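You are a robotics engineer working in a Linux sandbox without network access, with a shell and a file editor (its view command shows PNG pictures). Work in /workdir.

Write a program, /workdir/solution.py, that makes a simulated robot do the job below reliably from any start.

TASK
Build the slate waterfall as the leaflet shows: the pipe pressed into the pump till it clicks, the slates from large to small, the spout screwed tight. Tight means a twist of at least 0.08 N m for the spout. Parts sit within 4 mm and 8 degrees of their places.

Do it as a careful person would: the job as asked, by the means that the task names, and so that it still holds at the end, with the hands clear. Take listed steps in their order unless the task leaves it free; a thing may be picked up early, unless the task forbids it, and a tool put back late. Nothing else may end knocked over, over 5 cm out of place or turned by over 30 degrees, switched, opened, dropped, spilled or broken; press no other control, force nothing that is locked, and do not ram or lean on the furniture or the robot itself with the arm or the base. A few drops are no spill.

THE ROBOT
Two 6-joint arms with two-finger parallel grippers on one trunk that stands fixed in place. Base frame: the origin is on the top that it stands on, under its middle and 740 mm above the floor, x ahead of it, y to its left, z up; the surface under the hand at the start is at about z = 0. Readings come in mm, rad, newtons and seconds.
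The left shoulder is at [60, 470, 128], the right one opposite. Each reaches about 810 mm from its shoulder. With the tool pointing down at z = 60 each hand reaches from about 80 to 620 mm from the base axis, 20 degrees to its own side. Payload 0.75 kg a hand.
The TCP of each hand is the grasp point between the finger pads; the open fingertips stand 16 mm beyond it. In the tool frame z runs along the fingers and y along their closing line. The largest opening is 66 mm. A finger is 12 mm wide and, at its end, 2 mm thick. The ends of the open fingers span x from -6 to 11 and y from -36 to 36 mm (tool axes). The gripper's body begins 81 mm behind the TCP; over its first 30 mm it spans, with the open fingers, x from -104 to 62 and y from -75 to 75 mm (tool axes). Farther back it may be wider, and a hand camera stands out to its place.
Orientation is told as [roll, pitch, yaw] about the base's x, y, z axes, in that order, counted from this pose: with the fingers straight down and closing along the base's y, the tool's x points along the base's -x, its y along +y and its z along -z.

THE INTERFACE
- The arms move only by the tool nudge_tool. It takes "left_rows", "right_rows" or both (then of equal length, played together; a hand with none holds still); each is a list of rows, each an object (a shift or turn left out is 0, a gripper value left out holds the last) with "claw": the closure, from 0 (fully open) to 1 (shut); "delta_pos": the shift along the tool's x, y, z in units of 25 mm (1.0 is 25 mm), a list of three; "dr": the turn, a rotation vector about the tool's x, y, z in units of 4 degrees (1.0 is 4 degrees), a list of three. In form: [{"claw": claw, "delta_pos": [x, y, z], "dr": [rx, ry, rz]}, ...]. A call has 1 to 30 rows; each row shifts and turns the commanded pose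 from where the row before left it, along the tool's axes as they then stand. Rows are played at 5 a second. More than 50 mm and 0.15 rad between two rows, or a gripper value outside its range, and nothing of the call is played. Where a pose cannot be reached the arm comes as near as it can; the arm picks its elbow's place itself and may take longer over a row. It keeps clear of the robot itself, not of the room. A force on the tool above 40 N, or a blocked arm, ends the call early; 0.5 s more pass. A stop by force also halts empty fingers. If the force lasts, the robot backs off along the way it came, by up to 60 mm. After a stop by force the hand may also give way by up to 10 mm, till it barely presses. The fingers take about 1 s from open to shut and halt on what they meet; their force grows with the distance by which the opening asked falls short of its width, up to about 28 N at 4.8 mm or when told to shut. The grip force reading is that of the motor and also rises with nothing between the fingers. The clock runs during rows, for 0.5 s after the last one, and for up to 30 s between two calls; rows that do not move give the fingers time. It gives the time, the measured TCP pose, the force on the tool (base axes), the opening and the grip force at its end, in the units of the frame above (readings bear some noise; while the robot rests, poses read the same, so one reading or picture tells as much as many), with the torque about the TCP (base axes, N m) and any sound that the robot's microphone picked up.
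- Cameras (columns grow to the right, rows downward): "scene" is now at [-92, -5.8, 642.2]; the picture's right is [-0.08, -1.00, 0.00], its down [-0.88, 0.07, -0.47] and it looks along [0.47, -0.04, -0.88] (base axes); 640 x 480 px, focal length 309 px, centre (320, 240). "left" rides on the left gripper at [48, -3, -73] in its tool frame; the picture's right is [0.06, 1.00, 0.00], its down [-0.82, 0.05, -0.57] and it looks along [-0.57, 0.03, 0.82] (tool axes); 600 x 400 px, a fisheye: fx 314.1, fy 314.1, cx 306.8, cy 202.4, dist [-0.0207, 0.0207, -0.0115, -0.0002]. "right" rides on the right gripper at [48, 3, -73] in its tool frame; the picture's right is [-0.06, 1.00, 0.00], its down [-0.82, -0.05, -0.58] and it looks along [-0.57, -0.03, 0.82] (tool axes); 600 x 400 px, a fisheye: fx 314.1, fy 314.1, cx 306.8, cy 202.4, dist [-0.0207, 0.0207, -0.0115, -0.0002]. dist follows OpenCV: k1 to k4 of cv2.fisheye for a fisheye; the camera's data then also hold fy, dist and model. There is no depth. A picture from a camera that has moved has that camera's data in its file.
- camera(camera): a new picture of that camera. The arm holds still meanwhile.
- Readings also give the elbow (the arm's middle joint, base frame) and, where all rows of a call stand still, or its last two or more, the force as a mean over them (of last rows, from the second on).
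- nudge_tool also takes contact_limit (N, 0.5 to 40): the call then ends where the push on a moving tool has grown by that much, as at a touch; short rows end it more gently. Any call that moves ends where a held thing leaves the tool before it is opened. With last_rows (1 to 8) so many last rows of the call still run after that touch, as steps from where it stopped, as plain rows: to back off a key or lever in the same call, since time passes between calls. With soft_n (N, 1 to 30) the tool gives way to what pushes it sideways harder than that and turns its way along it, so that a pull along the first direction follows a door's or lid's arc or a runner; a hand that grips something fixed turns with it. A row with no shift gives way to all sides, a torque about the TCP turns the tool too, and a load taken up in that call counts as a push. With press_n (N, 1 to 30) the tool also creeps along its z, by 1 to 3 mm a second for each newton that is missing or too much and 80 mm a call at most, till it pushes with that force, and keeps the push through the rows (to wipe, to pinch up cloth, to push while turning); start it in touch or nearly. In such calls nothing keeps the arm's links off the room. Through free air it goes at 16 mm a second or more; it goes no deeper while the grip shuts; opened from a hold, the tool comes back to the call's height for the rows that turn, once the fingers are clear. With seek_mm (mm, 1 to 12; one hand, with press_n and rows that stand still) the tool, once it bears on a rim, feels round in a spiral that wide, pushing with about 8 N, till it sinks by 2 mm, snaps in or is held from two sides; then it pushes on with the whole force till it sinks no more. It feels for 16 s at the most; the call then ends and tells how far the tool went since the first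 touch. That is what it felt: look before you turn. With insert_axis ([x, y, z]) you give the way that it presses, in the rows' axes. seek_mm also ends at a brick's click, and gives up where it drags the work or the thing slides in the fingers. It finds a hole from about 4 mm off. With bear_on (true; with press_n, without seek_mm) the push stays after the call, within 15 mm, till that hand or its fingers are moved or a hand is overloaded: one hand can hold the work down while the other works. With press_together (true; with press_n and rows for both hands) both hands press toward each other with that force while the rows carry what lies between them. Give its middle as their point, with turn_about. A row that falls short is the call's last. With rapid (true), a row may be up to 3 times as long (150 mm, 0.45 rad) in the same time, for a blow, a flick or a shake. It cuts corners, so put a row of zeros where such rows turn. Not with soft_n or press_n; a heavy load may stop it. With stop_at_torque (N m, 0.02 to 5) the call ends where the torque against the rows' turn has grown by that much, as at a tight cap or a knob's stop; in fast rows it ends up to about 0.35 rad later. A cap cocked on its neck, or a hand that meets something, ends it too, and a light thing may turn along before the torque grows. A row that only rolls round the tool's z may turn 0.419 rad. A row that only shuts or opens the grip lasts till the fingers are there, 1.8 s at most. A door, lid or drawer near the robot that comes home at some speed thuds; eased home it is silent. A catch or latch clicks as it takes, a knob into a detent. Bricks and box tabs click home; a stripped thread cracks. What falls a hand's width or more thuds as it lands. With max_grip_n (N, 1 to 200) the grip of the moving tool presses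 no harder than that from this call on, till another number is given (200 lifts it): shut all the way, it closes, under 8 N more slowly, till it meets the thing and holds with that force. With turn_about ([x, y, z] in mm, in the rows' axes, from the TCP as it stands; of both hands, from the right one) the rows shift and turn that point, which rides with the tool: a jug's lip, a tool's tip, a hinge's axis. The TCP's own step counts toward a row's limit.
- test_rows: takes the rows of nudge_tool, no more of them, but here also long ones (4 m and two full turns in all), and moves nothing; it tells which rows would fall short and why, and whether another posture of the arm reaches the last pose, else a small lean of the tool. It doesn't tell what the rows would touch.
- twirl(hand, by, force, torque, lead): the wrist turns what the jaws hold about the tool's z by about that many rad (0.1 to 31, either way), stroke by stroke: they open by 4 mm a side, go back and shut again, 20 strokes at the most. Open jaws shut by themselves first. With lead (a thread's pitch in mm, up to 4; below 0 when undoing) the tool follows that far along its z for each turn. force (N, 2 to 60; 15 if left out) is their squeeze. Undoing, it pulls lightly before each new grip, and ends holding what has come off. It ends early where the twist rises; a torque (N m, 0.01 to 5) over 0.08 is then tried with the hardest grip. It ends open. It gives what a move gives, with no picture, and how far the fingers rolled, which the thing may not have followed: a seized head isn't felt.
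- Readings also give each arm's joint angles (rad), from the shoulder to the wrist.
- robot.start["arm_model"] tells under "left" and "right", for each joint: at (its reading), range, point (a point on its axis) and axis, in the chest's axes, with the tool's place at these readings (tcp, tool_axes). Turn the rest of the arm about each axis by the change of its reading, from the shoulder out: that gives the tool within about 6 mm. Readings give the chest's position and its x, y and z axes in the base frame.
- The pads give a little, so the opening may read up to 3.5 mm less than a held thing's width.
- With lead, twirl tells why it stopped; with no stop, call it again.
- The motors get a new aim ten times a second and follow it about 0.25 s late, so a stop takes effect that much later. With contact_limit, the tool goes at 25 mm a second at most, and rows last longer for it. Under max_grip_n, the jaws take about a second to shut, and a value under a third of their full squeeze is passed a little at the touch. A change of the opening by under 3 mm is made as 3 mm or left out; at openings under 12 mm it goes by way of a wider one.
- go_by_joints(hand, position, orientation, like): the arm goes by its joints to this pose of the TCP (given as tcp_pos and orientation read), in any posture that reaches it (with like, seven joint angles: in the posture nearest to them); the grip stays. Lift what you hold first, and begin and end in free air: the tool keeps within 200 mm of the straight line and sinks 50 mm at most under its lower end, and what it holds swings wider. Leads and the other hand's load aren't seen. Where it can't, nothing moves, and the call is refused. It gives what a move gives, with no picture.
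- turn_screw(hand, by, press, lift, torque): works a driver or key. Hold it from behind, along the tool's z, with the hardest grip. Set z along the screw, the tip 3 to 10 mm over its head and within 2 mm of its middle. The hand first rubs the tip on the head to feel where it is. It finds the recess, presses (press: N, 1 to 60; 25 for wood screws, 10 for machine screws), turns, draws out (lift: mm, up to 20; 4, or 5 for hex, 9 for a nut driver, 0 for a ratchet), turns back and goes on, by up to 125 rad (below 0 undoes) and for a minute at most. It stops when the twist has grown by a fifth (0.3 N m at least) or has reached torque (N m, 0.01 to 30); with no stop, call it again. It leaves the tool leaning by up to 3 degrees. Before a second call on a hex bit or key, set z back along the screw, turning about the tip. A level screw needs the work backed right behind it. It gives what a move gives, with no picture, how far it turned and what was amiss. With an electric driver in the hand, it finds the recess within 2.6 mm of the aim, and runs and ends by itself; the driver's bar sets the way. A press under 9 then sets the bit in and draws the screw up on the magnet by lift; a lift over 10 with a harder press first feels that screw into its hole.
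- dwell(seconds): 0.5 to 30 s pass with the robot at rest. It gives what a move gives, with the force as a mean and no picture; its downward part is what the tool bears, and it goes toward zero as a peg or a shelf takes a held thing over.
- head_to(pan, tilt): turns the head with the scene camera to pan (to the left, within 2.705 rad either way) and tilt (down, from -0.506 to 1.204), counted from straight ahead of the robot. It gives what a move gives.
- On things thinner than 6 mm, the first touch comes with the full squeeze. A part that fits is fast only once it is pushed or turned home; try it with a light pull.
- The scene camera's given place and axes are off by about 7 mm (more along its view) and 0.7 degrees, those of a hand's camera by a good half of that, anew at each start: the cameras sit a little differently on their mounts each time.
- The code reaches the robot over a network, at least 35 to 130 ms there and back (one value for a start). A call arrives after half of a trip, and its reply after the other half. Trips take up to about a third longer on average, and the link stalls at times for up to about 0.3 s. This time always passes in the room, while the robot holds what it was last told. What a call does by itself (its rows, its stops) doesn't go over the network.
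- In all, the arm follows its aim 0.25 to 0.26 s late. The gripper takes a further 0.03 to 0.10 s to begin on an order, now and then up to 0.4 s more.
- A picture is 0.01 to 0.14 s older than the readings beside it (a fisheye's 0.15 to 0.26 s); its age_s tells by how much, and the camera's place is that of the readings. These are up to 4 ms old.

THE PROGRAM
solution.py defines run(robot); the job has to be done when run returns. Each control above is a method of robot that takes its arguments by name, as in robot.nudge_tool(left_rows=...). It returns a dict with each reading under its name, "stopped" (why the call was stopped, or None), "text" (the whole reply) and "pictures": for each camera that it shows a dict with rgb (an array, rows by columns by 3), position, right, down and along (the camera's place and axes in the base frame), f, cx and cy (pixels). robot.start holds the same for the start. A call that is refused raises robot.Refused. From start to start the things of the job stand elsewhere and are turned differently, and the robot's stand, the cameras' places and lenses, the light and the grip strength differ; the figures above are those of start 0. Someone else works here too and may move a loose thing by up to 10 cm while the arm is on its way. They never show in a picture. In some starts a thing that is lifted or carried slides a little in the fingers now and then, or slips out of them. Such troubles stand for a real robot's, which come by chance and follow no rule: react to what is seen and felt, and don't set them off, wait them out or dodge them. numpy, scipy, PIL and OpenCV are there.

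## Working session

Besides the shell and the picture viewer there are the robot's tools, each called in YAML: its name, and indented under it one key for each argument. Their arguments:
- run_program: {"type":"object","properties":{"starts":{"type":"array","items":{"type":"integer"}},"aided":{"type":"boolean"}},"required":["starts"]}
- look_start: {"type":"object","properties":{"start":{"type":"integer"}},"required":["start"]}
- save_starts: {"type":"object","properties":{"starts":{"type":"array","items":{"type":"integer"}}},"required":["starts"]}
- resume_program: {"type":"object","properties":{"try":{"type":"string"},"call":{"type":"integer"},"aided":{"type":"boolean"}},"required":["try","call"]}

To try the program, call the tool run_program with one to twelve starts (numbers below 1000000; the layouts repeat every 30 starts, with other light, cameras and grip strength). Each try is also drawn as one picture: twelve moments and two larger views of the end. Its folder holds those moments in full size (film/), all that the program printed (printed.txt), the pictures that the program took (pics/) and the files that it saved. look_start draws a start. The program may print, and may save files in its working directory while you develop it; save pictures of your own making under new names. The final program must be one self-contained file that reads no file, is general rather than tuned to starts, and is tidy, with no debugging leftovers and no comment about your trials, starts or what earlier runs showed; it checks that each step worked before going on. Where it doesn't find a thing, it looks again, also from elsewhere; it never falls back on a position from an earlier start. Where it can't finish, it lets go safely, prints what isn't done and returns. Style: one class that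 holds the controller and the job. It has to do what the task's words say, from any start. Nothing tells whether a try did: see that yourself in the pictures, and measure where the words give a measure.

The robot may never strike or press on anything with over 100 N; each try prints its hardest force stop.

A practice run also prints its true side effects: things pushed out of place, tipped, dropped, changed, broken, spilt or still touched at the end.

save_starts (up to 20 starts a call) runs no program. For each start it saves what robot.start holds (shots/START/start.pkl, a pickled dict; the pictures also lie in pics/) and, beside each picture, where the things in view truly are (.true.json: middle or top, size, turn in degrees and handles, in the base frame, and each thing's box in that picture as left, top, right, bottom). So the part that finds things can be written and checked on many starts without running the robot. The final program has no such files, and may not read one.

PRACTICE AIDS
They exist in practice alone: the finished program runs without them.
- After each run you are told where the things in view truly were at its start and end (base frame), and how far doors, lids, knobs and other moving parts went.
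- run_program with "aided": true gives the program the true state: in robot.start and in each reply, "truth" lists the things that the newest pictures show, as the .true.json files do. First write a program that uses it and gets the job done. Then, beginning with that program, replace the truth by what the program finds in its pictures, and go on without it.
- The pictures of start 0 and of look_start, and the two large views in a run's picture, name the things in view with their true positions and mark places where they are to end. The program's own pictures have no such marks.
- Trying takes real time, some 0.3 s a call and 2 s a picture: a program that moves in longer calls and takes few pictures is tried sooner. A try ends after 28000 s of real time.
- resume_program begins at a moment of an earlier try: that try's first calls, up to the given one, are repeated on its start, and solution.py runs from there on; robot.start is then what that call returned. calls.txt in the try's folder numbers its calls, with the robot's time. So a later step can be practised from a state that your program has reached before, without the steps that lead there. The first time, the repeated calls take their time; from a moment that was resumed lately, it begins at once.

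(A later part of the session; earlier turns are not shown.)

```bash
cd /workdir; sed -n 780,1100p src/g_job.py
```

```text
    def enter(self, hand, course, step):
        """Taps the held part lightly on its guide's opening, a little aside each time, till it sinks in."""
        ledge = step.entry
        for offset in TAP_OFFSETS @ turn(2, yaw_of(self.tool(hand))).T:
            for rise in (5, 2):
                self.steer_held(hand, shifted(course(ledge + rise), offset))
            for depth, needed in ((2, 0.8), (4.5, 2.2), (7, 3.5)):
                self.steer_held(hand, shifted(course(ledge - depth), offset), held_up=1.2)
                height = self.held_pose(hand)[2, 3]
                if height < max(ledge - 3.5, step.rest + 1.5):
                    return True
                if height > ledge - needed:
                    break
            ledge = np.clip(height, step.entry - 2.5, step.entry + 2.5)
        return False

    def insert(self, hand, step, goal):
        """Takes the held part from just over its guide down till it bears on its seat. Tells whether it got there."""
        def course(height):
            pose = shifted(goal, (height - goal[2, 3]) * UP)
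            return self.on_pipe(pose) if step.guide == "pipe" else pose

        if self.lower(hand, course, step.entry + np.array([24, 18, 13, 9, 6])) or not self.enter(hand, course, step):
            return False
        heights = np.r_[np.arange(step.entry - 12, step.rest + 3, -5), step.rest + np.array([1, -2, -5, -8, -11])]
        borne = self.lower(hand, course, heights[heights < self.held_pose(hand)[2, 3]])
        if step.kind == "deck" and not self.seated(hand, step):
            borne = self.ease_in(hand, step, nearest_stance("deck", self.basin.pose @ step.place, goal))
        if not self.seated(hand, step):
            self.check_hold(hand, SINKS)
        return borne and self.seated(hand, step) or step.kind == "pipe" and self.clicked

    def seated(self, hand, step):
        pose = self.held_pose(hand)
        return step.place[2, 3] - 3 < pose[2, 3] < step.rest + 2.5 and tilt_of(pose) < 0.06

    def ease_in(self, hand, step, goal):
        """Lifts the deck off the basin's rim and lowers it again, a little aside and turned each time, till it is in."""
        for count, offset in enumerate(TAP_OFFSETS[:12]):
            pose = goal @ upright(*offset[:2], -goal[2, 3], 0.004 * math.sqrt(count) * math.sin(1.7 * count))
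            self.steer_held(hand, shifted(pose, (step.rest + 19) * UP))
            if count % 4 == 0:
                self.check_hold(hand)
            if self.lower(hand, lambda height: shifted(pose, height * UP), step.rest + np.array([15, 12, 9, 6, 3, 0, -3, -6])) \
                    and self.seated(hand, step):
                return True
        return False

    def place(self, hand, step):
        """Sets the held part in its place and lets go of it."""
        arm, top = self.arms[hand], self.hover_height(step)
        goal = self.best_place(hand, step, arm.held.grip)[1]
        view = self.carry(hand, shifted(goal, (top - goal[2, 3]) * UP))
        for attempt in range(3):
            if self.held_pose(hand)[2, 3] > step.entry + 45 or attempt:
                self.slide(hand, shifted(goal, (step.entry + 30 - goal[2, 3]) * UP) @ inverse(arm.held.pose))
                view = self.check_hold(hand)
            self.check_guide(hand, view, self.part(step.guide))
            goal = nearest_stance(step.kind, self.goal(step), goal)
            if self.insert(hand, step, goal):
                self.built.append(Record(kind=step.kind, pose=goal, step=step))
                self.sort_hints()
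                self.let_go(hand, self.built[-1], top)
                return
            self.rise(hand, step.entry + 30 - self.held_pose(hand)[2, 3])
            self.begin_steering(hand)
        raise RuntimeError(f"the {step.kind} doesn't go into its place")

    def put_down(self, hand, pose):
        """Sets the held part on the table, or the pipe into its stand, where it becomes a loose thing."""
        def course(height):
            return shifted(pose, height * UP)

        held = self.arms[hand].held
        self.carry(hand, course(TRAVEL_HEIGHT))
        self.slide(hand, course(60 if held.kind == "pipe" else 30) @ inverse(held.pose))
        if held.kind != "pipe":
            self.lower(hand, course, [20, 12, 6, 2, -1, -4, -7])
        elif self.insert(hand, INTO_STAND, pose):
            self.stands = []
        else:
            raise RuntimeError("the pipe doesn't go back into its stand")
        there = self.held_pose(hand)
        if there[2, 3] > 12:
            raise RuntimeError(f"something is in the way of the {held.kind}")
        self.hints.append(Record(kind=held.kind, pose=upright(*there[:2, 3], 5 * (held.kind == "pipe"), yaw_of(there)), score=2.0))
        self.sort_hints()
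        self.let_go(hand, self.hints[-1], TRAVEL_HEIGHT)

    def set_aside(self, hand):
        """Frees a hand of what it holds."""
        held = self.arms[hand].held
        if held.kind == "pipe":
            return self.put_down(hand, self.stands[0].pose)
        options = [self.best_pick(hand, there, held.grip) for spot in self.free_spots(held) for there in spot]
        cost, pose = min(options, key=lambda option: option[0] + self.random.uniform(), default=(math.inf, None))
        if cost == math.inf:
            raise RuntimeError(f"there is no room to put the {held.kind} down")
        self.put_down(hand, pose)

    # ------------------------------------------------------------ the pipe's click and the spout's thread

    def press_home(self, pipe):
        """Takes the pipe by its stud, so that the fingertips bear on its shoulder, and pushes, harder each time,
        till it clicks."""
        top = pipe.pose[2, 3] + 60
        plan = self.plan_regrip(pipe, "stud", top)
        hand, arm = plan.hand, self.arms[plan.hand]
        self.approach(pipe, plan, top)
        self.shut(hand, plan.grip, "pipe")
        rest = arm.q
        for force in PUSHES:
            if not self.clicked:
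                give = force * thrust(hand, rest, PAD)
                firm, slack = rest + lead(hand, rest, way_of(give)) + give, rest + lead(hand, rest)
                self.play(hand, [*np.linspace(arm.aim, firm, 6)[1:], firm, firm, firm, *np.linspace(firm, slack, 4)[1:]])
        self.set_opening(hand, plan.grip.width + 16)
        self.rise(hand, 60)

    def plan_stroke(self, hand, axis):
        """The cost and the tool poses, a step apart, of a stroke that turns the spout in, with the fingers
        as upright as the arm's reach allows while its elbow stays bent."""
        outward = math.atan2(*(axis - SHOULDER[hand][:2])[::-1])
        boxes, balls = self.obstacles(*self.built), hand_balls(41)
        for bend, lean, steps in itertools.product((0.75, 0.55, 0.35), STROKE_LEANS, (10, 8, 6, 5, 4)):
            height = PIPE_SHOULDER + 3.3 + 5 * math.cos(lean) + 6 * math.sin(lean)
            poses = [make_pose((*axis, height), tool_axes(outward - k * STROKE_STEP, lean))
                     @ upright(-5 * math.sin(lean), 0, -11) for k in range(-steps, steps + 1)]
            path = [self.joints_for(hand, shifted(pose, rise * UP)) for pose in poses for rise in (0, 8)]
            if all(q is not None and q[2] > bend for q in path) and self.clearance(hand, path, boxes, balls).min() > 8:
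                return 10 * (lean + 1 - bend), poses
        return math.inf, None

    def swing(self, hand, poses):
        """Takes the open fingers round the spout through these poses, a little raised."""
        self.sweep(hand, [self.joints_for(hand, shifted(pose, 4 * UP)) for pose in poses], 1.2)

    def stroke(self, hand, poses, grip=None, friction=0.0):
        """Steps through the poses with open fingers, or with the spout in the grip till it resists.
        Gives the twist at each step."""
        held_up = -math.inf if grip else math.inf
        for rise in (2, 0):
            self.steer(hand, shifted(poses[0], rise * UP), PAD, held_up)
        if grip:
            self.shut(hand, grip, "spout")
        twists = []
        for pose in poses[1:]:
            miss = self.steer(hand, pose, PAD, held_up)
            twists.append(self.arms[hand].twist - friction)
            if grip and (resists(twists) or norm(miss[:2]) > 2.5):
                break
        if grip:
            self.set_opening(hand, grip.width + 16)
        return twists

    def tighten(self, spout):
        """Screws the spout down stroke by stroke, which also sets the pipe upright. The wrist's own friction is
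        felt first, with open fingers. The spout is tight when a fresh grip meets the full twist at once."""
        top = spout.pose[2, 3] + 52
        costs = {hand: self.plan_stroke(hand, self.basin.pose[:2, 3])[0] for hand in HANDS}
        plan = self.plan_regrip(spout, "spout", top, place=lambda hand, grip: (costs[hand], None))
        hand, grip = plan.hand, plan.grip
        entry = self.approach(spout, plan, top) @ grip.pose
        aside = spout.pose[:2, 3] - self.basin.pose[:2, 3]
        poses = self.plan_stroke(hand, self.basin.pose[:2, 3] + aside / max(1, norm(aside)))[1]
        if poses is None:
            raise RuntimeError("the spout is too far away to be turned")
        middle = len(poses) // 2
        self.slide(hand, shifted(poses[middle], 4 * UP), 0.4)
        self.swing(hand, poses[middle::-1])
        twists = self.stroke(hand, poses)
        friction, self.tight = np.median(twists), False
        for _ in range(math.ceil(MOST_TURN / STROKE_STEP / len(twists))):
            self.swing(hand, poses[len(twists)::-1])
            self.rezero(hand)
            twists = self.stroke(hand, poses, grip, friction)
            if len(twists) <= 5 and resists(twists):
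                self.tight = True
                break
        self.swing(hand, [poses[k] for k in np.linspace(len(twists), middle, len(poses)).round().astype(int)])
        self.slide(hand, shifted(entry, 4 * UP), 0.4)
        self.rise(hand, 50)

    # ------------------------------------------------------------ the steps

    def fetch(self, step):
        """Takes the step's part in a hand that can place it, by way of a spot on the table if need be."""
        for _ in range(5):
            thing = self.find(step.kind)
            plan = self.plan_direct(thing, step)
            direct = plan is not None and plan.cost < 7
            if not direct:
                relay = self.plan_relay(thing, step)
                direct = plan is not None and (relay is None or plan.cost < relay.cost + 2)
                plan = plan if direct else relay
            if plan is None:
                raise RuntimeError(f"no hand can take the {step.kind} to its place")
            if direct and self.sighted_by != plan.hand:
                self.inspect(plan.hand)
            if thing.view.hand != plan.hand and not self.confirm(plan.hand, thing):
                continue
            plan.start = self.best_pick(plan.hand, thing, plan.grip)[1]
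            self.pick(thing, plan)
            if direct:
                return plan.hand
            self.put_down(plan.hand, plan.end)
        raise RuntimeError(f"the {step.kind} can't be brought to a hand")

    def review(self):
        """Inspects the part that was built in last, twice if need be. Tells what is amiss with it, or None."""
        thing = self.built[-1]
        for _ in range(2):
            self.inspect(self.sighted_by or self.nearer_hand(self.basin.pose[:3, 3]))
            miss = inverse(nearest_stance(thing.kind, self.goal(thing.step), thing.pose)) @ thing.pose
            proud = thing.step.rest - thing.step.place[2, 3] if thing.kind == "spout" and not self.tight else 0
            turned = abs(yaw_of(miss)) > 0.085 and not SHAPES[thing.kind].round
            aside = norm(miss[:2, 3]) > (6 if thing.step.guide == "pipe" else 3.5)
            if thing.seen and not aside and not turned and miss[2, 3] < proud + 3:
                return None
        return "sits off its place" if thing.seen else "isn't seen in its place"

    def complete(self, step):
        """Does what is left to do of a step."""
        if self.built[-1].step is not step:
            self.place(self.fetch(step), step)
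        thing, fault = self.built[-1], self.review()
        if fault and thing.seen and step.kind not in ("pipe", "spout"):
            top = self.hover_height(step)
            plan = self.plan_regrip(thing, step.kind, max(top, thing.pose[2, 3] + 52),
                                    place=lambda hand, grip: self.best_place(hand, step, grip))
            self.pick(thing, plan, top)
            self.place(plan.hand, step)
            fault = self.review()
        if step.kind == "pipe" and not self.clicked:
            self.press_home(thing)
            if not self.clicked:
                raise RuntimeError("the pipe hasn't clicked")
            fault = self.review()
        if step.kind == "spout" and not self.tight:
            self.tighten(thing)
            if not self.tight:
                raise RuntimeError("the spout isn't tight")
            fault = self.review()
        if fault:
            self.remarks.append(f"the {step.kind} {fault}")

    def retreat(self, hand):
        """Draws a hand up till it is in free air; toward its shoulder too, where it can't go straight up."""
        arm = self.arms[hand]
        for _ in range(9):
            if self.clearance(hand, arm.q, self.screens() + SHOULDER_GUARDS, self.balls(hand), CLUTTER_HEIGHT)[0] < 12:
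                q = self.joints_for(hand, shifted(self.tool(hand), 30 * UP))
                self.sweep(hand, [arm.q - (0, 0.06, 0, 0, 0, 0) if q is None else q], 0.7)
        arm.aim = arm.q
        self.rezero(hand)

    def recover(self):
        """Brings the hands up into free air and frees them. A part that has left the fingers is looked for below them."""
        self.refuted = []
        for hand, arm in self.arms.items():
            if arm.held and arm.opening < arm.held.width - 5:
                self.hints.append(Record(kind=arm.held.kind, pose=upright(*self.held_pose(hand)[:2, 3]), score=3.0))
                self.sort_hints()
                arm.held = None
            if not arm.parked:
                if arm.held is None:
                    self.set_opening(hand, arm.opening + 12)
                self.retreat(hand)
        if self.basin_lost:
            self.survey()
        for hand, arm in self.arms.items():
            if arm.held:
                self.set_aside(hand)
                self.sighted_by = None

    def persist(self, action, *arguments):
        """Does something, and after trouble tries again, a few times."""
        self.setbacks = []
        for attempt in range(ATTEMPTS):
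            try:
                if attempt:
                    self.recover()
                return action(*arguments)
            except RuntimeError:
                self.setbacks.append(self.plan)
                if attempt == ATTEMPTS - 1:
                    raise

    def begin(self):
        if self.basin_lost:
            self.survey()
        self.inspect(self.nearer_hand(self.basin.pose[:3, 3]))

    def withdraw(self):
        for hand in HANDS:
            self.park(hand)

    def build(self):
        """Does the leaflet's steps in their order, takes the hands clear and tells what isn't done."""
        left = list(STEPS)
        try:
            self.persist(self.begin)
            while left:
                self.persist(self.complete, left[0])
                left.pop(0)
        except RuntimeError as trouble:
            self.remarks.append(f"{trouble}; not done: {', '.join(step.kind for step in left)}")
        try:
            self.basin_lost = False
            if left:
                self.persist(self.recover)
            self.persist(self.withdraw)
        except RuntimeError as trouble:
            self.remarks.append(f"the hands aren't clear: {trouble}")
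        print("\n".join(self.remarks) or "The waterfall is built.")


def run(robot):
    Builder(robot).build()
```

```bash
cd /workdir; cat src/c_parts.py src/e_adjust.py src/f_space.py
```

```text
# ---------------------------------------------------------------- the kit
# A part's frame has its origin under its middle and x along its length.

def level(outline, z):
    return np.c_[outline, np.broadcast_to(z, len(outline))]


def make_shape(size, colour, patch, edges, profile=(), middle=None, tint=None, matt=True, shade=(-2, 2), details=(),
               leafy=False):
    """`colour` is the part's redness and blueness beside the table's, and `shade` the range of its brightness.
    `patch` holds points of that colour; the fringe round the part holds points that lack it.
    `details` are edges that show only from close by."""
    outline = circle(size[0] + 16, count=12) if profile else loop(rectangle(size[0] + 14, size[1] + 14), 0)[::4, :2]
    return Record(size=size, colours=np.float32(colour).reshape(-1, 2), shade=shade, patch=patch, edges=np.vstack(edges),
                  fringe=level(outline, patch[:, 2].mean()), profile=profile, round=bool(profile), matt=matt,
                  middle=size[2] if middle is None else middle, tint=None if tint is None else np.array(tint),
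                  details=details, leafy=leafy)


def frame_points(length, width, z):
    return loop(rectangle(length, width), z)[::3, :3]


def make_slate(length, width, colour):
    patch = level(np.vstack([oval(length * share, width * share)[::6] for share in (0.5, 0.8)]), 10)
    return make_shape((length, width, 10), colour, patch,
                      [loop(oval(length - 1.5, width - 1), 9.5, rough=0.8), hole(circle(13.6), 9.3)], shade=(-1.1, 0.6))


def make_pipe(lowest, middle, foot):
    """The pipe as it shows above the height `lowest`."""
    joints = np.linspace(lowest, 146, 5)
    return make_shape((12, 12, 158), (0.23, -0.53), level(np.zeros((12, 2)), np.linspace(65, 150, 12)),
                      [loop(circle(6.6), 157.8, rough=0.4), *foot], middle=middle, matt=False,
                      profile=[(5.85, low, 5.85, high) for low, high in zip(joints, joints[1:])] + [(3.8, 149, 3.8, 157)])


def make_leaflet():
    """Its origin is the middle of the sheet's foot; the sheet leans back toward x."""
    edges = loop(rectangle(303, 426) + (151.5, 0), 0, rough=2.5)
    edges[:, :12] = (edges[:, :12].reshape(-1, 4, 3) @ LEAFLET_TILT.T * [[1], [1], [1], [0]]).reshape(-1, 12)
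    patch, fringe = ((frame_points(303 + extra, 426 + extra, 0) + (151.5, 0, 0)) @ LEAFLET_TILT.T for extra in (-14, 40))
    shape = make_shape((100, 100, 263), (-0.18, 0.23), patch, [edges], middle=0, shade=(0.25, 2))
    shape.fringe = fringe
    return shape


LEAFLET_TILT = turn(1, math.radians(-60))
LEAFLET_CORNERS = np.array([(x, y, z) for x, z in ((8, 15), (152, 263), (152, 0)) for y in (-215, 215)])
SLATES = ("largest slate", "large slate", "middle slate", "small slate", "smallest slate")
SLATE_COLOURS = ((-0.26, 0.32), (-0.14, 0.34), (-0.28, 0.22), (-0.2, 0.26), (-0.24, 0.32))
CUP_HOLES = ((78, 46), (-78, -46))
DECK_DOTS = [(x, y) for x in range(-90, 91, 20) for y in range(-60, 61, 20)
             if norm(np.array([(0, 0), *CUP_HOLES]) - (x, y)).min() > 25]
SHAPES = {
    "leaflet": make_leaflet(),
    "basin": make_shape((220, 160, 56), (-0.7, 0.28), frame_points(205, 145, 50),
                        [box_edges(220, 160, 56), hole(rectangle(210, 150), 56)], tint=(-1, 0.6, 0.4)),
    "pump": make_shape((40, 32, 34), (-0.18, 0.23), frame_points(30, 22, 34),
                       [box_edges(40, 32, 34), hole(circle(13), 34)], shade=(-1.6, 0.3)),
    "jacket": make_shape((58, 50, 26), (-0.76, 0.6), frame_points(50, 42, 26),
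                         [box_edges(58, 50, 26), hole(rectangle(42, 34), 26)]),
    "pipe": make_pipe(30, 150, []),
    "held pipe": make_pipe(3, 43, [loop(circle(11.7), 2, -1)]),
    "built pipe": make_pipe(18, 0, []),
    "stand": make_shape((44, 44, 30), (-0.16, 0.14), frame_points(32, 32, 30), [box_edges(44, 44, 30)], matt=False),
    "deck": make_shape((208, 148, 21), (-0.16, 0.14), np.vstack([frame_points(90, 70, 6), frame_points(192, 132, 6)]),
                       [loop(rectangle(208, 148), 6), loop(circle(27.2), 21.2), hole(circle(13.3), 21.4),
                        *(hole(circle(35, centre), 6) for centre in CUP_HOLES)], middle=6, shade=(-0.4, 0.9),
                       details=[hole(circle(4, dot), 6)[::3] for dot in DECK_DOTS]),
    "cup": make_shape((38, 38, 66), (-0.58, -0.8), level(np.vstack([circle(10, count=6), circle(22, count=12)]), 52),
                      [loop(circle(38), 38), hole(circle(34.5), 38), loop(circle(28), 0, -1, rough=0.5)],
                      [(14, 0, 17, 25), (19, 29, 19, 37)], middle=37, matt=False, leafy=True),
    "spacer": make_shape((24, 24, 14), [(0.36, -0.22), (0.24, -0.45)], np.vstack([level(circle(19, count=8), z) for z in (8, 14)]),
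                         [loop(circle(23.8), 14), hole(circle(14.4), 14), loop(circle(24), 0, -1, rough=0.7)],
                         [(12, 0, 12, 14)]),
    "spout": make_shape((25, 25, 29), (0.14, -0.55), level(circle(16, count=12), 13),
                        [loop(circle(14), 29), hole(circle(7.5), 29), loop(circle(25), 11.5, rough=0.4),
                         loop(circle(25), 0, -1, rough=0.7)], [(12.5, 0, 12.5, 11.5)], middle=20, matt=False),
    **{name: make_slate(124 - 18 * rank, 56 - 4 * rank, SLATE_COLOURS[rank]) for rank, name in enumerate(SLATES)},
}


KIT = {"pump": 1, "jacket": 1, "pipe": 1, "deck": 1, "cup": 2, "spacer": 4, "spout": 1,
       **{name: 1 for name in SLATES}}


def make_step(kind, z, entry, guide, xy=(0, 0), yaw=0, proud=0.0):
    """A part's place in the basin's frame, the height at which it meets its guide, and that guide.
    The hand lowers it to `rest`; it sinks, or is pressed or screwed down, for the last `proud` mm."""
    return Record(kind=kind, place=upright(*xy, z, math.radians(yaw)), entry=entry, guide=guide, rest=z + proud)


PIPE_FOOT = 26
PIPE_SHOULDER = PIPE_FOOT + 148
PIPE_TOP = PIPE_FOOT + 158
STEPS = [make_step("pump", 6, 12, "basin"), make_step("jacket", 12, 40, "pump"),
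         make_step("pipe", PIPE_FOOT, 40, "pump", proud=1.2), make_step("deck", 46, PIPE_SHOULDER, "pipe"),
         *(make_step("cup", 23, 52, "deck", xy, proud=10) for xy in CUP_HOLES),
         *(step for rank, yaw in enumerate((0, 60, 120, 20)) for step in (
             make_step(SLATES[rank], 67 + 24 * rank, PIPE_SHOULDER, "pipe", yaw=yaw),
             make_step("spacer", 77 + 24 * rank, PIPE_SHOULDER, "pipe"))),
         make_step(SLATES[4], 163, PIPE_SHOULDER, "pipe", yaw=90), make_step("spout", 173, PIPE_TOP, "pipe", proud=7)]
INTO_STAND = make_step("pipe", 5, 30, "stand")


def make_hold(tip, depth, ways, squeeze=200, leans=(24, 30, 38, 18, 10, 0, 46, -12, -24)):
    """How a part is gripped: the fingertips' height above its foot, how far up the pads it is held, the force,
    and the hand's leans. Each of the `ways` is the hand's heading (degrees from the part's length), the width
    between the fingers, and perhaps the x and y at which they grip, if not at the part's middle."""
    return Record(tip=tip, depth=depth, ways=ways, squeeze=squeeze, leans=leans)


HOLDS = {"pump": make_hold(14, 9, [(0, 32), (90, 40)]), "jacket": make_hold(7, 9, [(0, 50)], squeeze=9),
         "pipe": make_hold(31, 12, [(0, 12)], leans=(41,)),
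         "stud": make_hold(148.5, 4, [(0, 8)], leans=(0, 10, 18, 26, 34, -12)),
         "deck": make_hold(9, 6, [(heading, 28) for heading in range(0, 180, 15)], leans=(41,)),
         "cup": make_hold(22, 10.5, [(0, 38)], squeeze=15), "spacer": make_hold(2.5, 6, [(0, 24)]),
         "spout": make_hold(1.5, 5, [(0, 25)]),
         **{name: make_hold(1.5, 4.5, [(0, SHAPES[name].size[1])]) for name in SLATES}}
# Holds that only do for moving a part out of a tight spot: the jacket by a wall, a slate askew or toward an end.
ASKEW = ([(12, 60)], [(20, 59)], [(30, 59)], [(25, 52), (45, 58)], [(35, 46), (65, 51), (90, 52)])
MAKESHIFTS = {"jacket": make_hold(11, 9, [(0, 8, 0, 21), (0, 8, 0, -21), (90, 8, 25, 0), (90, 8, -25, 0)], squeeze=9),
              **{name: make_hold(1.5, 4.5, [(side * heading, width, share * SHAPES[name].size[0])
                                            for heading, width in ways for side in (1, -1)
                                            for share in ((0, 0.2, -0.2) if heading <= 20 else (0,))])
                 for name, ways in zip(SLATES, ASKEW)}}


def make_grip(hold, lean, heading, width, x=0, y=0):
    """One way to hold a part; its pose is the tool's in the part's frame."""
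    slant = math.radians(lean)
    axes = tool_axes(math.radians(heading), slant)
    height = hold.tip + hold.depth * math.cos(slant) + max(5.5 * math.sin(slant), -3.5 * math.sin(slant))
    return Record(pose=make_pose((x, y, height) - axes @ (2.5, 0, 16 - hold.depth), axes), lean=lean,
                  squeeze=hold.squeeze, width=width, cost=abs(lean - hold.leans[0]) / 40 + math.hypot(x, y) / 25)


def stances(kind, pose):
    """The poses in which a part looks the same."""
    count = 24 if SHAPES[kind].round else 2
    return [pose @ upright(0, 0, 0, 2 * math.pi * k / count) for k in range(count)]


def nearest_stance(kind, pose, like):
    return min(stances(kind, pose), key=lambda stance: abs(wrap(yaw_of(stance) - yaw_of(like))))


# ---------------------------------------------------------------- calibration from the hands' pictures
# A site is a place where a thing has stood still (x, y, z, yaw). A sighting holds the edges of the
# thing as one hand saw them there. Sites and both arms' calibrations are solved for together.

def make_site(pose, doubt=15.0):
    place = np.r_[pose[:2, 3], 0, yaw_of(pose)]
    return Record(place=place, prior=place.copy(), spread=np.array([doubt, doubt, 0.2, doubt / 100]))


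def make_sighting(match, site, worth=12):
    """`worth` is the number of independent half-pixel measurements that all of its edges count for."""
    good = np.flatnonzero(match.agree > 0)
    good = good[::len(good) // 60 + 1]
    view = match.view
    return Record(hand=view.hand, q=view.q, mount=view.mount, lens=view.lens, site=site, points=match.points[good],
                  uv=match.uv[good], normals=match.normals[good],
                  weight=match.agree[good] * worth / max(match.agree[good].sum(), worth) / 0.5 ** 2)


def adjust(sightings, calibration):
    """Updates the calibration of one hand, and the sites that it saw, in place."""
    hand, lens, mount = sightings[0].hand, sightings[0].lens, sightings[0].mount
    sites = list({id(s.site): s.site for s in sightings}.values())
    counts = [len(s.uv) for s in sightings]
    row_view = np.repeat(np.arange(len(sightings)), counts)
    row_site = np.repeat([[id(site) for site in sites].index(id(s.site)) for s in sightings], counts)
    q = np.array([s.q for s in sightings])
    points, uv, normals, weight = (np.concatenate([getattr(s, key) for s in sightings])
                                   for key in ("points", "uv", "normals", "weight"))
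    prior, spread = (np.array([getattr(site, key) for site in sites]) for key in ("prior", "spread"))
    size = len(CALIBRATION_SPREAD)

    def misfit(arm, places):
        tcp, axes = true_tool(hand, q, arm * CALIBRATION_SPREAD)
        place = prior + places * spread
        world = np.einsum("nij,nj->ni", turn(2, place[:, 3])[row_site], points) + place[row_site, :3]
        local = np.einsum("nji,nj->ni", axes[row_view], world - tcp[row_view])
        seen = project(lens, apply(inverse(true_mount(mount, arm * CALIBRATION_SPREAD)), local))
        return ((seen - uv) * normals).sum(1)

    arm, places = calibration / CALIBRATION_SPREAD, (np.array([site.place for site in sites]) - prior) / spread
    for width in (20, 4, 1.5, 1.0):
        errors = misfit(arm, places)
        slopes = np.zeros((len(errors), size + places.size))
        for k, axis in enumerate(np.eye(size)):
            slopes[:, k] = (misfit(arm + 1e-3 * axis, places) - errors) * 1e3
        for k, axis in enumerate(np.eye(4)):
            slopes[np.arange(len(errors)), size + 4 * row_site + k] = (misfit(arm, places + 1e-3 * axis) - errors) * 1e3
        weights = weight / (1 + (errors / width) ** 2)
        normal = slopes.T @ (slopes * weights[:, None]) + np.eye(slopes.shape[1])
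        step = -np.linalg.solve(normal, slopes.T @ (weights * errors) + np.r_[arm, places.ravel()])
        arm, places = arm + step[:size], places + step[size:].reshape(-1, 4)
    calibration[:] = arm * CALIBRATION_SPREAD
    for site, place in zip(sites, prior + places * spread):
        site.place = place
    errors = np.split(misfit(arm, places), np.cumsum(counts)[:-1])
    return [math.sqrt(np.mean(part ** 2)) for part in errors]


# ---------------------------------------------------------------- free space
# The arms are rows of balls (x, y, z, radius); everything else is a box or a cylinder, rounded by some radius.

FINGER_BALLS = np.array([(-3.5, 1, 14, 2), (3.5, 1, 14, 2), (0, 2, 6, 6), (0, 4, -6, 8), (0, 7, -22, 12),
                         (0, 10, -42, 17), (0, 12, -62, 22)], float)
HAND_BALLS = np.array([(1, y, -102, 25) for y in (-54, -27, 0, 27, 54)] +
                      [(51, 0, -78, 16), (38, 0, -100, 14), (-30, 0, -107, 25), (-56, 0, -116, 26), (-80, 0, -125, 28), (-48, 0, -145, 22),
                       (0, 0, -145, 34), (0, 0, -195, 38)], float)


def make_box(pose, size, rounding=0.0, cylinder=False):
    """A box, or the cylinder within it, that stands on the origin of `pose`."""
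    return Record(frame=inverse(pose @ upright(0, 0, size[2] / 2)), half=np.array(size) / 2 - rounding,
                  rounding=rounding, cylinder=cylinder)


def make_post(x, y, diameter, top, bottom=0.0, rounding=0.0):
    return make_box(upright(x, y, bottom), (diameter, diameter, top - bottom), rounding, True)


def hand_balls(opening):
    finger = FINGER_BALLS + (0, opening / 2, 0, 0)
    return np.vstack([finger, finger * (1, -1, 1, 1), HAND_BALLS])


def arm_balls(hand, q, balls):
    """The balls of a whole arm (hand's `balls` first) for a stack of true joint vectors."""
    elbow, wrist, tcp, axes = chain(hand, np.atleast_2d(q))
    forearm = wrist[:, None] + (elbow - wrist)[:, None] * np.linspace(0.15, 1, 6)[:, None]
    centres = np.concatenate([tcp[:, None] + np.einsum("nij,kj->nki", axes, balls[:, :3]), forearm], 1)
    return centres, np.r_[balls[:, 3], [38] * 6]


def gaps(centres, radii, boxes):
    """For each ball, its distance from the nearest box."""
    least = np.full(centres.shape[:-1], 1e3)
    for box in boxes:
        local = np.abs(apply(box.frame, centres))
        if box.cylinder:
            local[..., 0], local[..., 1] = norm(local[..., :2]), 0
        beyond = local - box.half
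        least = np.minimum(least, norm(np.maximum(beyond, 0)) + np.minimum(beyond.max(-1), 0) - box.rounding)
    return least - radii


def screened(eye, points, boxes):
    """For each point, whether a box stands between it and the eye."""
    hidden = np.zeros(len(points), bool)
    for box in boxes:
        half = (box.half + 0.8 * box.rounding) * ((0.9, 0.9, 1) if box.cylinder else 1) - 0.5
        start, way = apply(box.frame, eye), (points - eye) @ box.frame[:3, :3].T + 1e-9
        near, far = np.sort([(-half - start) / way, (half - start) / way], axis=0)
        hidden |= np.maximum(near.max(1), 0) < np.minimum(far.min(1), 1)
    return hidden


def boxes_of(thing, in_stand=False):
    kind, pose, size = thing.kind, thing.pose, SHAPES[thing.kind].size
    if kind == "basin":
        return [make_box(pose @ upright(x, y), (length, width, 56)) for side in (-1, 1)
                for x, y, length, width in ((107.5 * side, 0, 5, 160), (0, 77.5 * side, 220, 5))]
    if kind == "deck":
        return [make_box(pose, (208, 148, 6)), make_box(pose, (28, 28, 21), cylinder=True)]
    if kind == "leaflet":
        return [make_box(pose @ make_pose(rotation=turn(1, math.radians(30))) @ upright(75, 0), (150, 428, 310))]
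    stand = [make_post(*pose[:2, 3], 62, 30)] if kind == "stand" or kind == "pipe" and in_stand else []
    rounding = 0.2 * min(size) * (kind in ("cup", "spout", *SLATES))
    return stand if kind == "stand" else [make_box(pose, size, rounding, SHAPES[kind].round), *stand]


def balls_of(kind, pose):
    """Points all over a part, as balls without a radius."""
    size = np.array(SHAPES[kind].size, float)
    steps = [np.linspace(0, side, int(side // 30) + 2) for side in size]
    points = np.stack(np.meshgrid(*steps), -1).reshape(-1, 3) - size * (0.5, 0.5, 0)
    return np.c_[apply(pose, points), np.zeros(len(points))]


FINGER_CORNERS = np.array([(-1, 0, 16), (8, 0, 16), (8, 2.5, 16), (-17, 3, -35), (29, 1, -52), (31, 28, -55),
                           (-22, 7, -81), (31, 40, -75)], float)
FIXTURES = [make_box(upright(0, 0), (96, 96, 50), 20), make_post(0, 0, 70, 90), make_post(-110, 0, 140, 720, 540),
            make_box(make_pose((0, 0, 65), turn(1, -0.23)), (46, 46, 560), 18),
            *(make_post(*SHOULDER[hand][:2], *size) for hand in HANDS for size in ((210, 10), (130, 150)))]
# The robot refuses to come this near to its own shoulders, give or take some 12 mm.
SHOULDER_GUARDS = [make_post(*SHOULDER[hand][:2], *size, -50) for hand in HANDS for size in ((230, 90), (110, 180))]


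def wall_behind(leaflet_pose):
    return make_box(leaflet_pose @ upright(285, 0), (200, 3000, 1500))


def hide_robot(view, arms):
    """Marks what the robot itself hides in a view."""
    hide(view, prism(circle(98, count=12), 0, 45), 1)
    cube = prism(rectangle(1.6, 1.6), -0.8, 0.8)
    for hand, arm in arms.items():
        hide(view, prism(circle(190, SHOULDER[hand][:2] - (12, 0), 8), 0, 15), 1)
        hide(view, prism(circle(120, SHOULDER[hand][:2], 8), 0, 100), 1)
        if hand != view.hand:
            q = arm.q + joint_errors(arm.q, arm.calibration)
            (centres,), radii = arm_balls(hand, q, hand_balls(arm.opening))
            hide(view, np.vstack([end + 30 * cube for end in (SHOULDER[hand], chain(hand, q)[0])]))
            for centre, radius in zip(centres, radii):
                hide(view, centre + (radius + 5) * cube)
```

```bash
cd /workdir; cat src/b_edges.py dev/hook.py
```

```text
# ---------------------------------------------------------------- fitting the edges of a part to pictures
# A shape has a table of edge samples: point, tangent, the normals of the two faces that meet there,
# and how rough the edge is. Round parts also list the pieces of their profile (radius and height
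# at both ends), whose flanks depend on the viewpoint.

def circle(diameter, centre=(0, 0), count=48):
    angles = np.arange(count) * 2 * math.pi / count
    return centre + diameter / 2 * np.c_[np.cos(angles), np.sin(angles)]


def rectangle(length, width):
    return np.array([(1, -1), (1, 1), (-1, 1), (-1, -1)]) * (length / 2, width / 2)


def oval(length, width):
    unit = circle(2, count=64)
    return np.sign(unit) * np.abs(unit) ** (2 / 3) * (length / 2, width / 2)


def loop(outline, z, face=1, rough=0.0):
    """Samples along an outline that runs anticlockwise round solid matter, or clockwise round a hole.
    It bounds a top (`face` 1) or an underside (-1)."""
    ring = np.vstack([outline, outline[:1]])
    along = np.r_[0, np.cumsum(norm(np.diff(ring, axis=0)))]
    count = int(4 * math.sqrt(along[-1]))
    at = (np.arange(count) + 0.5) / count * along[-1]

    def point(s):
        return np.c_[np.interp(s, along, ring[:, 0]), np.interp(s, along, ring[:, 1]), np.full(count, z)]

    tangents = point(at + 0.3) - point(at - 0.3)
    tangents /= norm(tangents)[:, None]
    return np.c_[point(at), tangents, np.cross(tangents, UP), np.tile(np.r_[face * UP, rough], (count, 1))]


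def hole(outline, z):
    return loop(outline[::-1], z)


def box_edges(length, width, height):
    outline = rectangle(length, width)
    corners = [[x, y, z, 0, 0, 1, np.sign(x), 0, 0, 0, np.sign(y), 0, 0]
               for x, y in outline for z in np.linspace(0, height, 10)[2:-1]]
    return np.vstack([loop(outline, height), loop(outline, 0, -1, rough=1.0)[::2], corners])


def flanks(profile, eye):
    """Samples along the outline of a round part as it is seen from `eye` (in its own frame)."""
    rows = []
    heading, distance = math.atan2(eye[1], eye[0]), norm(eye[:2]) + 1e-6
    for r0, z0, r1, z1 in profile:
        slope = (r1 - r0) / (z1 - z0)
        cosine = (r0 + slope * (eye[2] - z0)) / distance
        for side in (-1, 1) if abs(cosine) < 0.7 and distance * (z1 - z0) > 3 * abs(eye[2] - z0) else ():
            angle = heading + side * math.acos(cosine)
            outward = np.array([math.cos(angle), math.sin(angle), 0])
            tangent = (outward * slope + UP) / math.hypot(slope, 1)
            for z in np.linspace(z0, z1, int(2 * math.sqrt(z1 - z0)) + 2)[1:-1]:
                rows.append(np.r_[outward * (r0 + slope * (z - z0)) + z * UP, tangent, outward, 0, 0, 0, 0])
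    return np.array(rows).reshape(-1, 13)


def visible_edges(view, shape, pose):
    """The samples that face the camera, with their pixels and outward normals in the picture."""
    eye = apply(inverse(pose), view.pose[:3, 3])
    table = np.vstack([shape.edges, flanks(shape.profile, eye), *(shape.details if norm(eye) < 330 else ())])
    sight = eye - table[:, :3]
    sight /= norm(sight)[:, None]
    toward = np.c_[(sight * table[:, 6:9]).sum(1), (sight * table[:, 9:12]).sum(1)]
    crease = (toward.min(1) > 0.05) & (table[:, 11] == 1)
    shown = crease | (toward.max(1) > 0.05) & (toward.min(1) < 0) | ~table[:, 9:12].any(1)
    table, crease = table[shown], crease[shown]
    uv, ahead, outward = pixels(view, apply(pose, table[:, :3] + 0.2 * np.stack([0 * table[:, :3], table[:, 3:6],
                                                                               table[:, 6:9]])))
    normals = (ahead - uv)[:, ::-1] * (1, -1) / (norm(ahead - uv)[:, None] + 1e-9)
    normals *= np.where(((outward - uv) * normals).sum(1) < 0, -1, 1)[:, None]
    return Record(points=table[:, :3], uv=uv, normals=normals, crease=crease,
                  outer=(table[:, :2] * table[:, 6:8]).sum(1) > 0,
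                  slack=np.hypot(1, table[:, 12] * view.lens.fx / norm(eye - table[:, :3])))


def edge_field(view, sigma):
    """Direction (as a doubled angle) and distinctness (0 to 1) of the colour edges at one scale."""
    if sigma not in view.fields:
        image = blur(view.tones * np.float32([1, 0.8, 0.8]), sigma)
        du, dv = (cv2.Sobel(image, cv2.CV_32F, *order) / 8 for order in ((1, 0), (0, 1)))
        uu, vv, uv = (du * du).sum(2), (dv * dv).sum(2), (du * dv).sum(2)
        view.fields[sigma] = np.dstack([uu - vv, 2 * uv]) / (uu + vv + (0.06 / (sigma + 0.7)) ** 2)[..., None]
    return view.fields[sigma] * view.free[..., None]


def search(view, shape, pose, reach, turns=(0.0,), swing=False, alike=None):
    """The pose, slid by up to `reach` in its own plane and turned by one of `turns`, whose edges match best.
    With `swing` it is swung about the camera instead, as when the camera's aim is in doubt.
    The colour counts too if `alike` tells for each pixel how well it has the shape's."""
    middle = apply(pose, shape.middle * UP)
    eye = make_pose(view.pose[:3, 3], facing(middle - view.pose[:3, 3]))
    distance = norm(middle - eye[:3, 3])

    def moved(x, y, angle):
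        if swing:
            return eye @ make_pose(rotation=from_rotvec([x / distance, y / distance, angle])) @ inverse(eye) @ pose
        return pose @ upright(x, y, 0, angle)

    def on_grid(points, angle):
        here, *slid = (pixels(view, apply(moved(*axis, angle), points)) for axis in ((0, 0), (1, 0), (0, 1)))
        return here + np.tensordot(grid, slid - here, 1)

    pixel = distance / view.lens.fx
    for stride, sigma, span in ((2 * pixel, 1.3, reach), (0.7 * pixel, 0.4, 3 * pixel)):
        steps = np.arange(-math.ceil(span / stride), math.ceil(span / stride) + 1) * stride
        grid = np.stack(np.meshgrid(steps, steps), -1).reshape(-1, 2)
        grid = grid[norm(grid) <= span + stride / 2]
        field, best = edge_field(view, sigma), (-2.0, pose)
        for angle in turns:
            edges = visible_edges(view, shape, moved(0, 0, angle))
            doubled = np.c_[edges.normals[:, 0] ** 2 - edges.normals[:, 1] ** 2, 2 * edges.normals.prod(1)]
            scores = (sample(field, on_grid(edges.points, angle)) * doubled).sum((1, 2)) / (len(doubled) + 1)
            if alike is not None:
                scores += 0.3 * sample(alike, on_grid(shape.patch, angle)).mean(1)
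            if scores.max() > best[0]:
                best = (scores.max(), moved(*grid[scores.argmax()], angle))
        pose = best[1]
        turns = np.array([-0.5, -0.25, 0, 0.25, 0.5]) * (turns[1] - turns[0]) if len(turns) > 1 else (0.0,)
    return pose


def foliage(view):
    return (view.tones[..., 1] < -0.08) & (view.tones[..., 2] < -0.3)


def match_edges(view, shape, pose, reach, screens):
    """Looks up to `reach` pixels across each sample for an edge. Brightness has to drop across a crease,
    and the shape's tint, if it has one, across its outline. `screens` are boxes that may hide samples."""
    edges = visible_edges(view, shape, pose)
    widest = reach + edges.slack.max(initial=1) - 1
    offsets = np.arange(-math.ceil(widest) - 1.5, widest + 2, 0.5)
    lines = edges.uv[:, None] + offsets[:, None] * edges.normals[:, None]
    free = view.free * ~foliage(view) if shape.leafy else view.free
    seen = sample(free, lines[:, np.abs(offsets) <= 2.5]).min(1) > 0.99
    seen &= ~screened(view.pose[:3, 3], apply(pose, edges.points), screens)
    along = edges.normals[:, None, ::-1] * (1, -1)
    colours = sum(sample(view.rgb, lines + side * along) for side in (-1, 0, 1)) / 3
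    drop = (colours[:, :-2] - colours[:, 2:]) / (colours.mean((1, 2))[:, None, None] + 25)
    strength = np.where(edges.crease[:, None] & shape.matt, drop.mean(2), norm(drop) / 1.7)
    if shape.tint is not None:
        strength = np.where((edges.outer & ~edges.crease)[:, None], drop @ shape.tint, strength)
    strength = strength * (sample(free, lines[:, 1:-1]) > 0.99)
    before, middle, after, offsets = strength[:, :-2], strength[:, 1:-1], strength[:, 2:], offsets[2:-2]
    share = offsets / (reach + edges.slack[:, None] - 1)
    peaks = np.where((middle > before) & (middle >= after) & (np.abs(share) <= 1), np.maximum(middle, 0), 0)
    best = np.arange(len(peaks)), (np.sqrt(peaks) * np.exp(-0.7 * share ** 2)).argmax(1)
    offset = offsets[best[1]] + np.clip(0.25 * (after - before)[best] / ((2 * middle - before - after)[best] + 1e-9),
                                        -0.5, 0.5)
    return Record(view=view, points=edges.points[seen], uv=(edges.uv + offset[:, None] * edges.normals)[seen],
                  normals=(edges.normals / edges.slack[:, None])[seen],
                  weight=np.clip((peaks[best] - 0.015) / 0.06, 0, 1)[seen], total=max(len(seen), 1))


def fit(views, shape, pose, spread, reaches=(3, 2, 2), screens=()):
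    """Moves a pose till the shape's edges lie on those in the views. `spread` tells how far it is expected
    to shift along, and to turn about, the shape's axes at its middle; zero fixes that freedom.
    The result's support is the share of the unhidden samples that found their edge."""
    centre = upright(0, 0, shape.middle)
    free = np.flatnonzero(spread)
    spread = np.asarray(spread, float)[free]

    def moved(change):
        full = np.zeros(6)
        full[free] = change * spread
        return pose @ centre @ make_pose(full[:3], from_rotvec(full[3:])) @ inverse(centre)

    def misfit(change):
        there = moved(change)
        return np.concatenate([((pixels(m.view, apply(there, m.points)) - m.uv) * m.normals).sum(1) for m in matches])

    change = np.zeros(len(free))
    for reach in reaches:
        matches = [match_edges(view, shape, moved(change), reach, screens) for view in views]
        strength = np.concatenate([m.weight for m in matches])
        errors = misfit(change)
        slopes = np.stack([(misfit(change + 1e-3 * axis) - errors) * 1e3 for axis in np.eye(len(free))], 1)
        step = np.zeros(len(free))
        for width in np.linspace(reach, max(0.3 * reach, 0.8), 4):
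            weights = strength / (1 + ((errors + slopes @ step) / width) ** 2) ** 2 / max(1.0, width) ** 2
            normal = slopes.T @ (slopes * weights[:, None]) + np.eye(len(free))
            step = -np.linalg.solve(normal, slopes.T @ (weights * errors) + change)
        change = change + step
    agree = np.minimum(strength * 2, 1) * (np.abs(misfit(change)) < 1.0)
    for match, part in zip(matches, np.split(agree, np.cumsum([len(m.weight) for m in matches])[:-1])):
        match.agree = part
    return Record(pose=moved(change), support=agree.sum() / (len(agree) + 2), matches=matches,
                  seen=len(agree) / sum(m.total for m in matches))


def hide(view, corners, margin=3):
    """Marks the convex body with these corners as hiding what lies behind it."""
    corners = np.asarray(corners, float)
    share = np.linspace(0, 1, 7)[:, None, None, None]
    points = apply(inverse(view.pose), (corners[:, None] * share + corners * (1 - share)).reshape(-1, 3))
    points = points[points[:, 2] > 0.15 * norm(points)]
    if len(points):
        outline = cv2.convexHull(np.int32(np.round(project(view.lens, points))))
        cv2.fillConvexPoly(view.free, outline, 0)
        cv2.polylines(view.free, [outline], True, 0, 2 * margin + 1)


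def prism(outline, bottom, top):
    return np.vstack([np.c_[outline, np.full(len(outline), z)] for z in (bottom, top)])




# ======== development hook (not part of the solution)
import pickle, traceback, time, functools
np.set_printoptions(precision=1, suppress=True, linewidth=200)
LOG = Record(steps=[], fits=[], views=[], job=None, t=0, truth={}, depth=0, pics=0, calls=0, images={})
def pp(P): return "(%.1f %.1f %.1f y%.1f t%.1f)" % (*P[:3, 3], math.degrees(yaw_of(P)), math.degrees(tilt_of(P)))
LINES = []
def say(*a): LINES.append(" ".join(map(str, ("%4.0f" % LOG.t, *a))))
class Spy:
    def __init__(s, r): s.r = r; s.start = r.start; s.Refused = r.Refused
    def __getattr__(s, n):
        def f(**k):
            LOG.calls += 1
            try: r = getattr(s.r, n)(**k)
            except s.r.Refused as e: say("REFUSED", n, e); raise
            LOG.t = r.get("time_s", LOG.t)
            if n == "camera": LOG.pics += 1; LOG.last = r["pictures"][k["camera"]]; LOG.truth = r.get("truth", [])
            extra = [l for l in r["text"].splitlines() if l and not l.startswith(("time_s", "left_", "right_", "chest", "head pan", "Picture", "picture", "left joints", "right joints", "stopped in"))]
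            if n == "test_rows": LOG.tests = getattr(LOG, "tests", 0) + 1; LOG.calls -= 0
            elif r.get("stopped") or "press_n" in k or any(w in r["text"] for w in ("heard", "short")): say("REPLY", n, r.get("stopped"), extra)
            return r
        return f
_mv = make_view
def make_view(p):
    v = _mv(p); v.index = LOG.pics; LOG.images[v.index] = cv2.imencode('.jpg', np.asarray(p['rgb']), [1, 97, cv2.IMWRITE_JPEG_SAMPLING_FACTOR, cv2.IMWRITE_JPEG_SAMPLING_FACTOR_444])[1]; return v
_fit = fit
NAMES = {id(s): k for k, s in SHAPES.items()}
def fit(views, shape, pose, *a, **k):
    r = _fit(views, shape, pose, *a, **k)
    import sys
    who = sys._getframe(1).f_code.co_name
    if who not in ("detect", "stand_support") and (who != "sight_basin" or r.support > 0.75):
        LOG.fits.append(dict(who=who, kind=NAMES.get(id(shape), "?"), t=LOG.t, pose=r.pose, start=pose, support=r.support, seen=r.seen, tools={h: LOG.job.tool(h) for h in HANDS}, args=(a, k),
                             views=[(v.index, v.hand, v.pose.copy(), v.lens, m.uv.astype(np.float32), m.agree.astype(np.float16), np.packbits(v.free > 0.5)) for v, m in zip(views, r.matches)]))
        if who == "<genexpr>" and shape is not SHAPES["basin"]: who = "measure"
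        if who in ("measure", "approach", "check_guide") or who in VERBOSE:
            d = inverse(pose) @ r.pose
            say("fit#%d" % (len(LOG.fits) - 1), who, NAMES.get(id(shape)), "sup %.2f seen %.2f n%d" % (r.support, r.seen, len(r.matches[-1].agree)), "moved", d[:3, 3], np.degrees(to_rotvec(d[:3, :3])),
                *(["rel", pp(inverse(LOG.job.basin.pose) @ r.pose)] if who == "measure" else []))
    return r
VERBOSE = ()
def trace(name, before=None, after=None):
    f = getattr(Builder, name)
    def g(self, *a, **k):
        LOG.job = self
        if before: say(name, before(self, *a, **k))
        LOG.depth += 1
        try: r = f(self, *a, **k)
        except RuntimeError as e:
            if not getattr(e, "told", 0): e.told = 1; say("TROUBLE in", name, e)
            raise
        finally: LOG.depth -= 1
        if after: say(name, "->", after(self, r, *a, **k))
        return r
    setattr(Builder, name, g)
def tr(thing):
    T = [t for t in LOG.truth if norm(thing.pose[:2, 3] - t["centre"][:2]) < 20]
    return "".join(" true %s %s y%.0f" % (t["name"], t["centre"], t["yaw"]) for t in T[:1])
def plan_text(s, p, *a, **k): return p and "%s lean %d w %d cost %.1f from %s to %s" % (p.hand, p.grip.lean, p.grip.width, p.cost, pp(p.start), p.end is not None and pp(p.end))
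trace("survey", None, lambda s, r: "leaflets " + str([l.pose[:2, 3] for l in s.leaflets]) + " " + " ".join("%s(%.0f,%.0f)%.2f" % (t.kind.split()[0], *t.pose[:2, 3], t.score) for t in s.loose))
trace("confirm", None, lambda s, r, h, t: "%s %s %s %s %.2f #%d" % (r, h, t.kind, pp(t.pose), t.score, len(LOG.fits) - 1) + tr(t))
trace("inspect", None, lambda s, r, h: h + " basin " + pp(s.basin.pose) + tr(s.basin))
def checkpoint(s, name):
    d = {k: v for k, v in s.__dict__.items() if k not in ("robot", "overview")}
    class P(pickle.Pickler):
        def persistent_id(_, o):
            if isinstance(o, Record) and hasattr(o, "tones"): return "view"
            if isinstance(o, Record) and hasattr(o, "entry"): return "step%d" % [id(x) for x in STEPS].index(id(o))
    with open("ck_%s_%d.pkl" % (name, LOG.calls), "wb") as f: P(f).dump(d)
def restore(robot, blob):
    import io, base64, zlib
    class U(pickle.Unpickler):
        def persistent_load(_, p): return None if p == "view" else STEPS[int(p[4:])]
    s = Builder.__new__(Builder); s.__dict__.update(U(io.BytesIO(zlib.decompress(base64.b64decode(blob)))).load()); s.robot = robot; s.overview = None; LOG.job = s
    return s
_comp = Builder.complete
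def complete(s, st):
    if LOG.t > TMAX: raise SystemError("too long")
    if not s.setbacks: checkpoint(s, "%02d" % [id(x) for x in STEPS].index(id(st)))
    say("install ======== " + st.kind); return _comp(s, st)
Builder.complete = complete
TMAX = 4500
_tight = Builder.tighten
def tighten(s, t):
    checkpoint(s, "tight"); return _tight(s, t)
Builder.tighten = tighten
_rec = Builder.recover
def recover(s):
    LOG.rec = getattr(LOG, "rec", 0) + 1
    if LOG.rec > MAXREC: raise SystemError("too many recoveries")
    return _rec(s)
MAXREC = 8
Builder.recover = recover
trace("plan_direct", None, None) ; trace("plan_relay", None, plan_text)
trace("pick", lambda s, t, p, *a: t.kind + " " + plan_text(s, p), lambda s, r, t, p, *a: "width %.1f" % s.arms[p.hand].opening)
trace("complete"); trace("begin"); trace("plan_regrip", None, plan_text); trace("review", None, lambda s, r: r and "FAULT " + r); trace("tighten", None, lambda s, r, t: s.tight)
trace("press_home", None, lambda s, r, h: s.clicked); trace("put_down", lambda s, h, p: pp(p)); trace("place", lambda s, h, st: h); trace("recover", lambda s: ""); trace("fetch")
_steer = Builder.steer
STEPLOG = []
def steer(s, h, pose, point=(0, 0, 0), *aa, **k):
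    a = s.arms[h]; rec = dict(t=LOG.t, hand=h, aim0=a.aim.copy(), q0=a.q.copy(), wanted=s.joints_for(h, pose), held=a.held and a.held.kind, trim=a.trim.copy())
    r = _steer(s, h, pose, point, *aa, **k); rec.update(aim=a.aim.copy(), q=a.q.copy(), miss=r, force=a.force); LOG.steps.append(rec); STEPLOG.append("%.0f:%.1f,%.1f,%.1f|%.0f" % (apply(pose, point)[2], *r, s.arms[h].force[2])); return r
Builder.steer = steer
def flush(s, r, *a, **k):
    t = " ".join(STEPLOG if len(STEPLOG) < 14 else STEPLOG[2:9] + [".."] + STEPLOG[-5:]); STEPLOG.clear(); return ("CONTACT " if r else "") + t
trace("lower", None, flush); trace("ease_in", None, lambda s, r, h, *a: str(r) + pp(s.held_pose(h)))
trace("stroke", None, lambda s, r, *a: STEPLOG.clear() or " ".join("%.0f" % (100 * x) for x in r))
def _enter_text(s, r, *a):
    t = "%s after %d steps: " % (r, len(STEPLOG)) + " ".join(STEPLOG[-14:]); STEPLOG.clear(); return t
trace("enter", None, _enter_text)
trace("insert", None, lambda s, r, h, st, g: "%s rel %s" % (r, pp(inverse(g) @ s.held_pose(h))))
def _hold_text(s, r, h, *a):
    d = inverse(LOG.before) @ s.arms[h].held.pose
    return "#%d sup %.2f moved %s %s at %s w%.1f" % (len(LOG.fits) - 1, s.arms[h].held.support or 0, d[:3, 3], np.degrees(to_rotvec(d[:3, :3])), pp(s.held_pose(h)), s.arms[h].opening)
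_ch = Builder.check_hold
def check_hold(s, h, *a):
    LOG.before = s.arms[h].held.pose; return _ch(s, h, *a)
Builder.check_hold = check_hold
trace("check_hold", None, _hold_text)
_so = Builder.set_opening
def set_opening(s, h, w, **k):
    if STEPLOG: say("steps", flush(s, None))
    return _so(s, h, w, **k)
Builder.set_opening = set_opening
_adjust = adjust
def adjust(S, c):
    r = _adjust(S, c); LOG.rms = r; return r
_cal = Builder.calibrate
def calibrate(s, h):
    had = bool(s.arms[h].sightings); _cal(s, h)
    if not had: say("calibrated", h, np.round(LOG.rms, 2).tolist(), np.degrees(s.arms[h].calibration[:6]), s.arms[h].calibration[6:9])
Builder.calibrate = calibrate
_run = run
def run(robot):
    t0 = time.process_time()
    try: _run(Spy(robot))
    except Exception as e: print(repr(e) if isinstance(e, (RuntimeError, SystemError)) else traceback.format_exc()[-700:])
    pickle.dump((LOG.fits, LOG.images), open("fits.pkl", "wb")); pickle.dump(LOG.steps, open("steps.pkl", "wb")); open("log.txt", "w").write("\n".join(LINES) + "\n"); print("rec", getattr(LOG, "rec", 0), "tests", getattr(LOG, "tests", 0), "END t=%.0f cpu=%.0f pics=%d" % (LOG.t, time.process_time() - t0, LOG.pics))
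```

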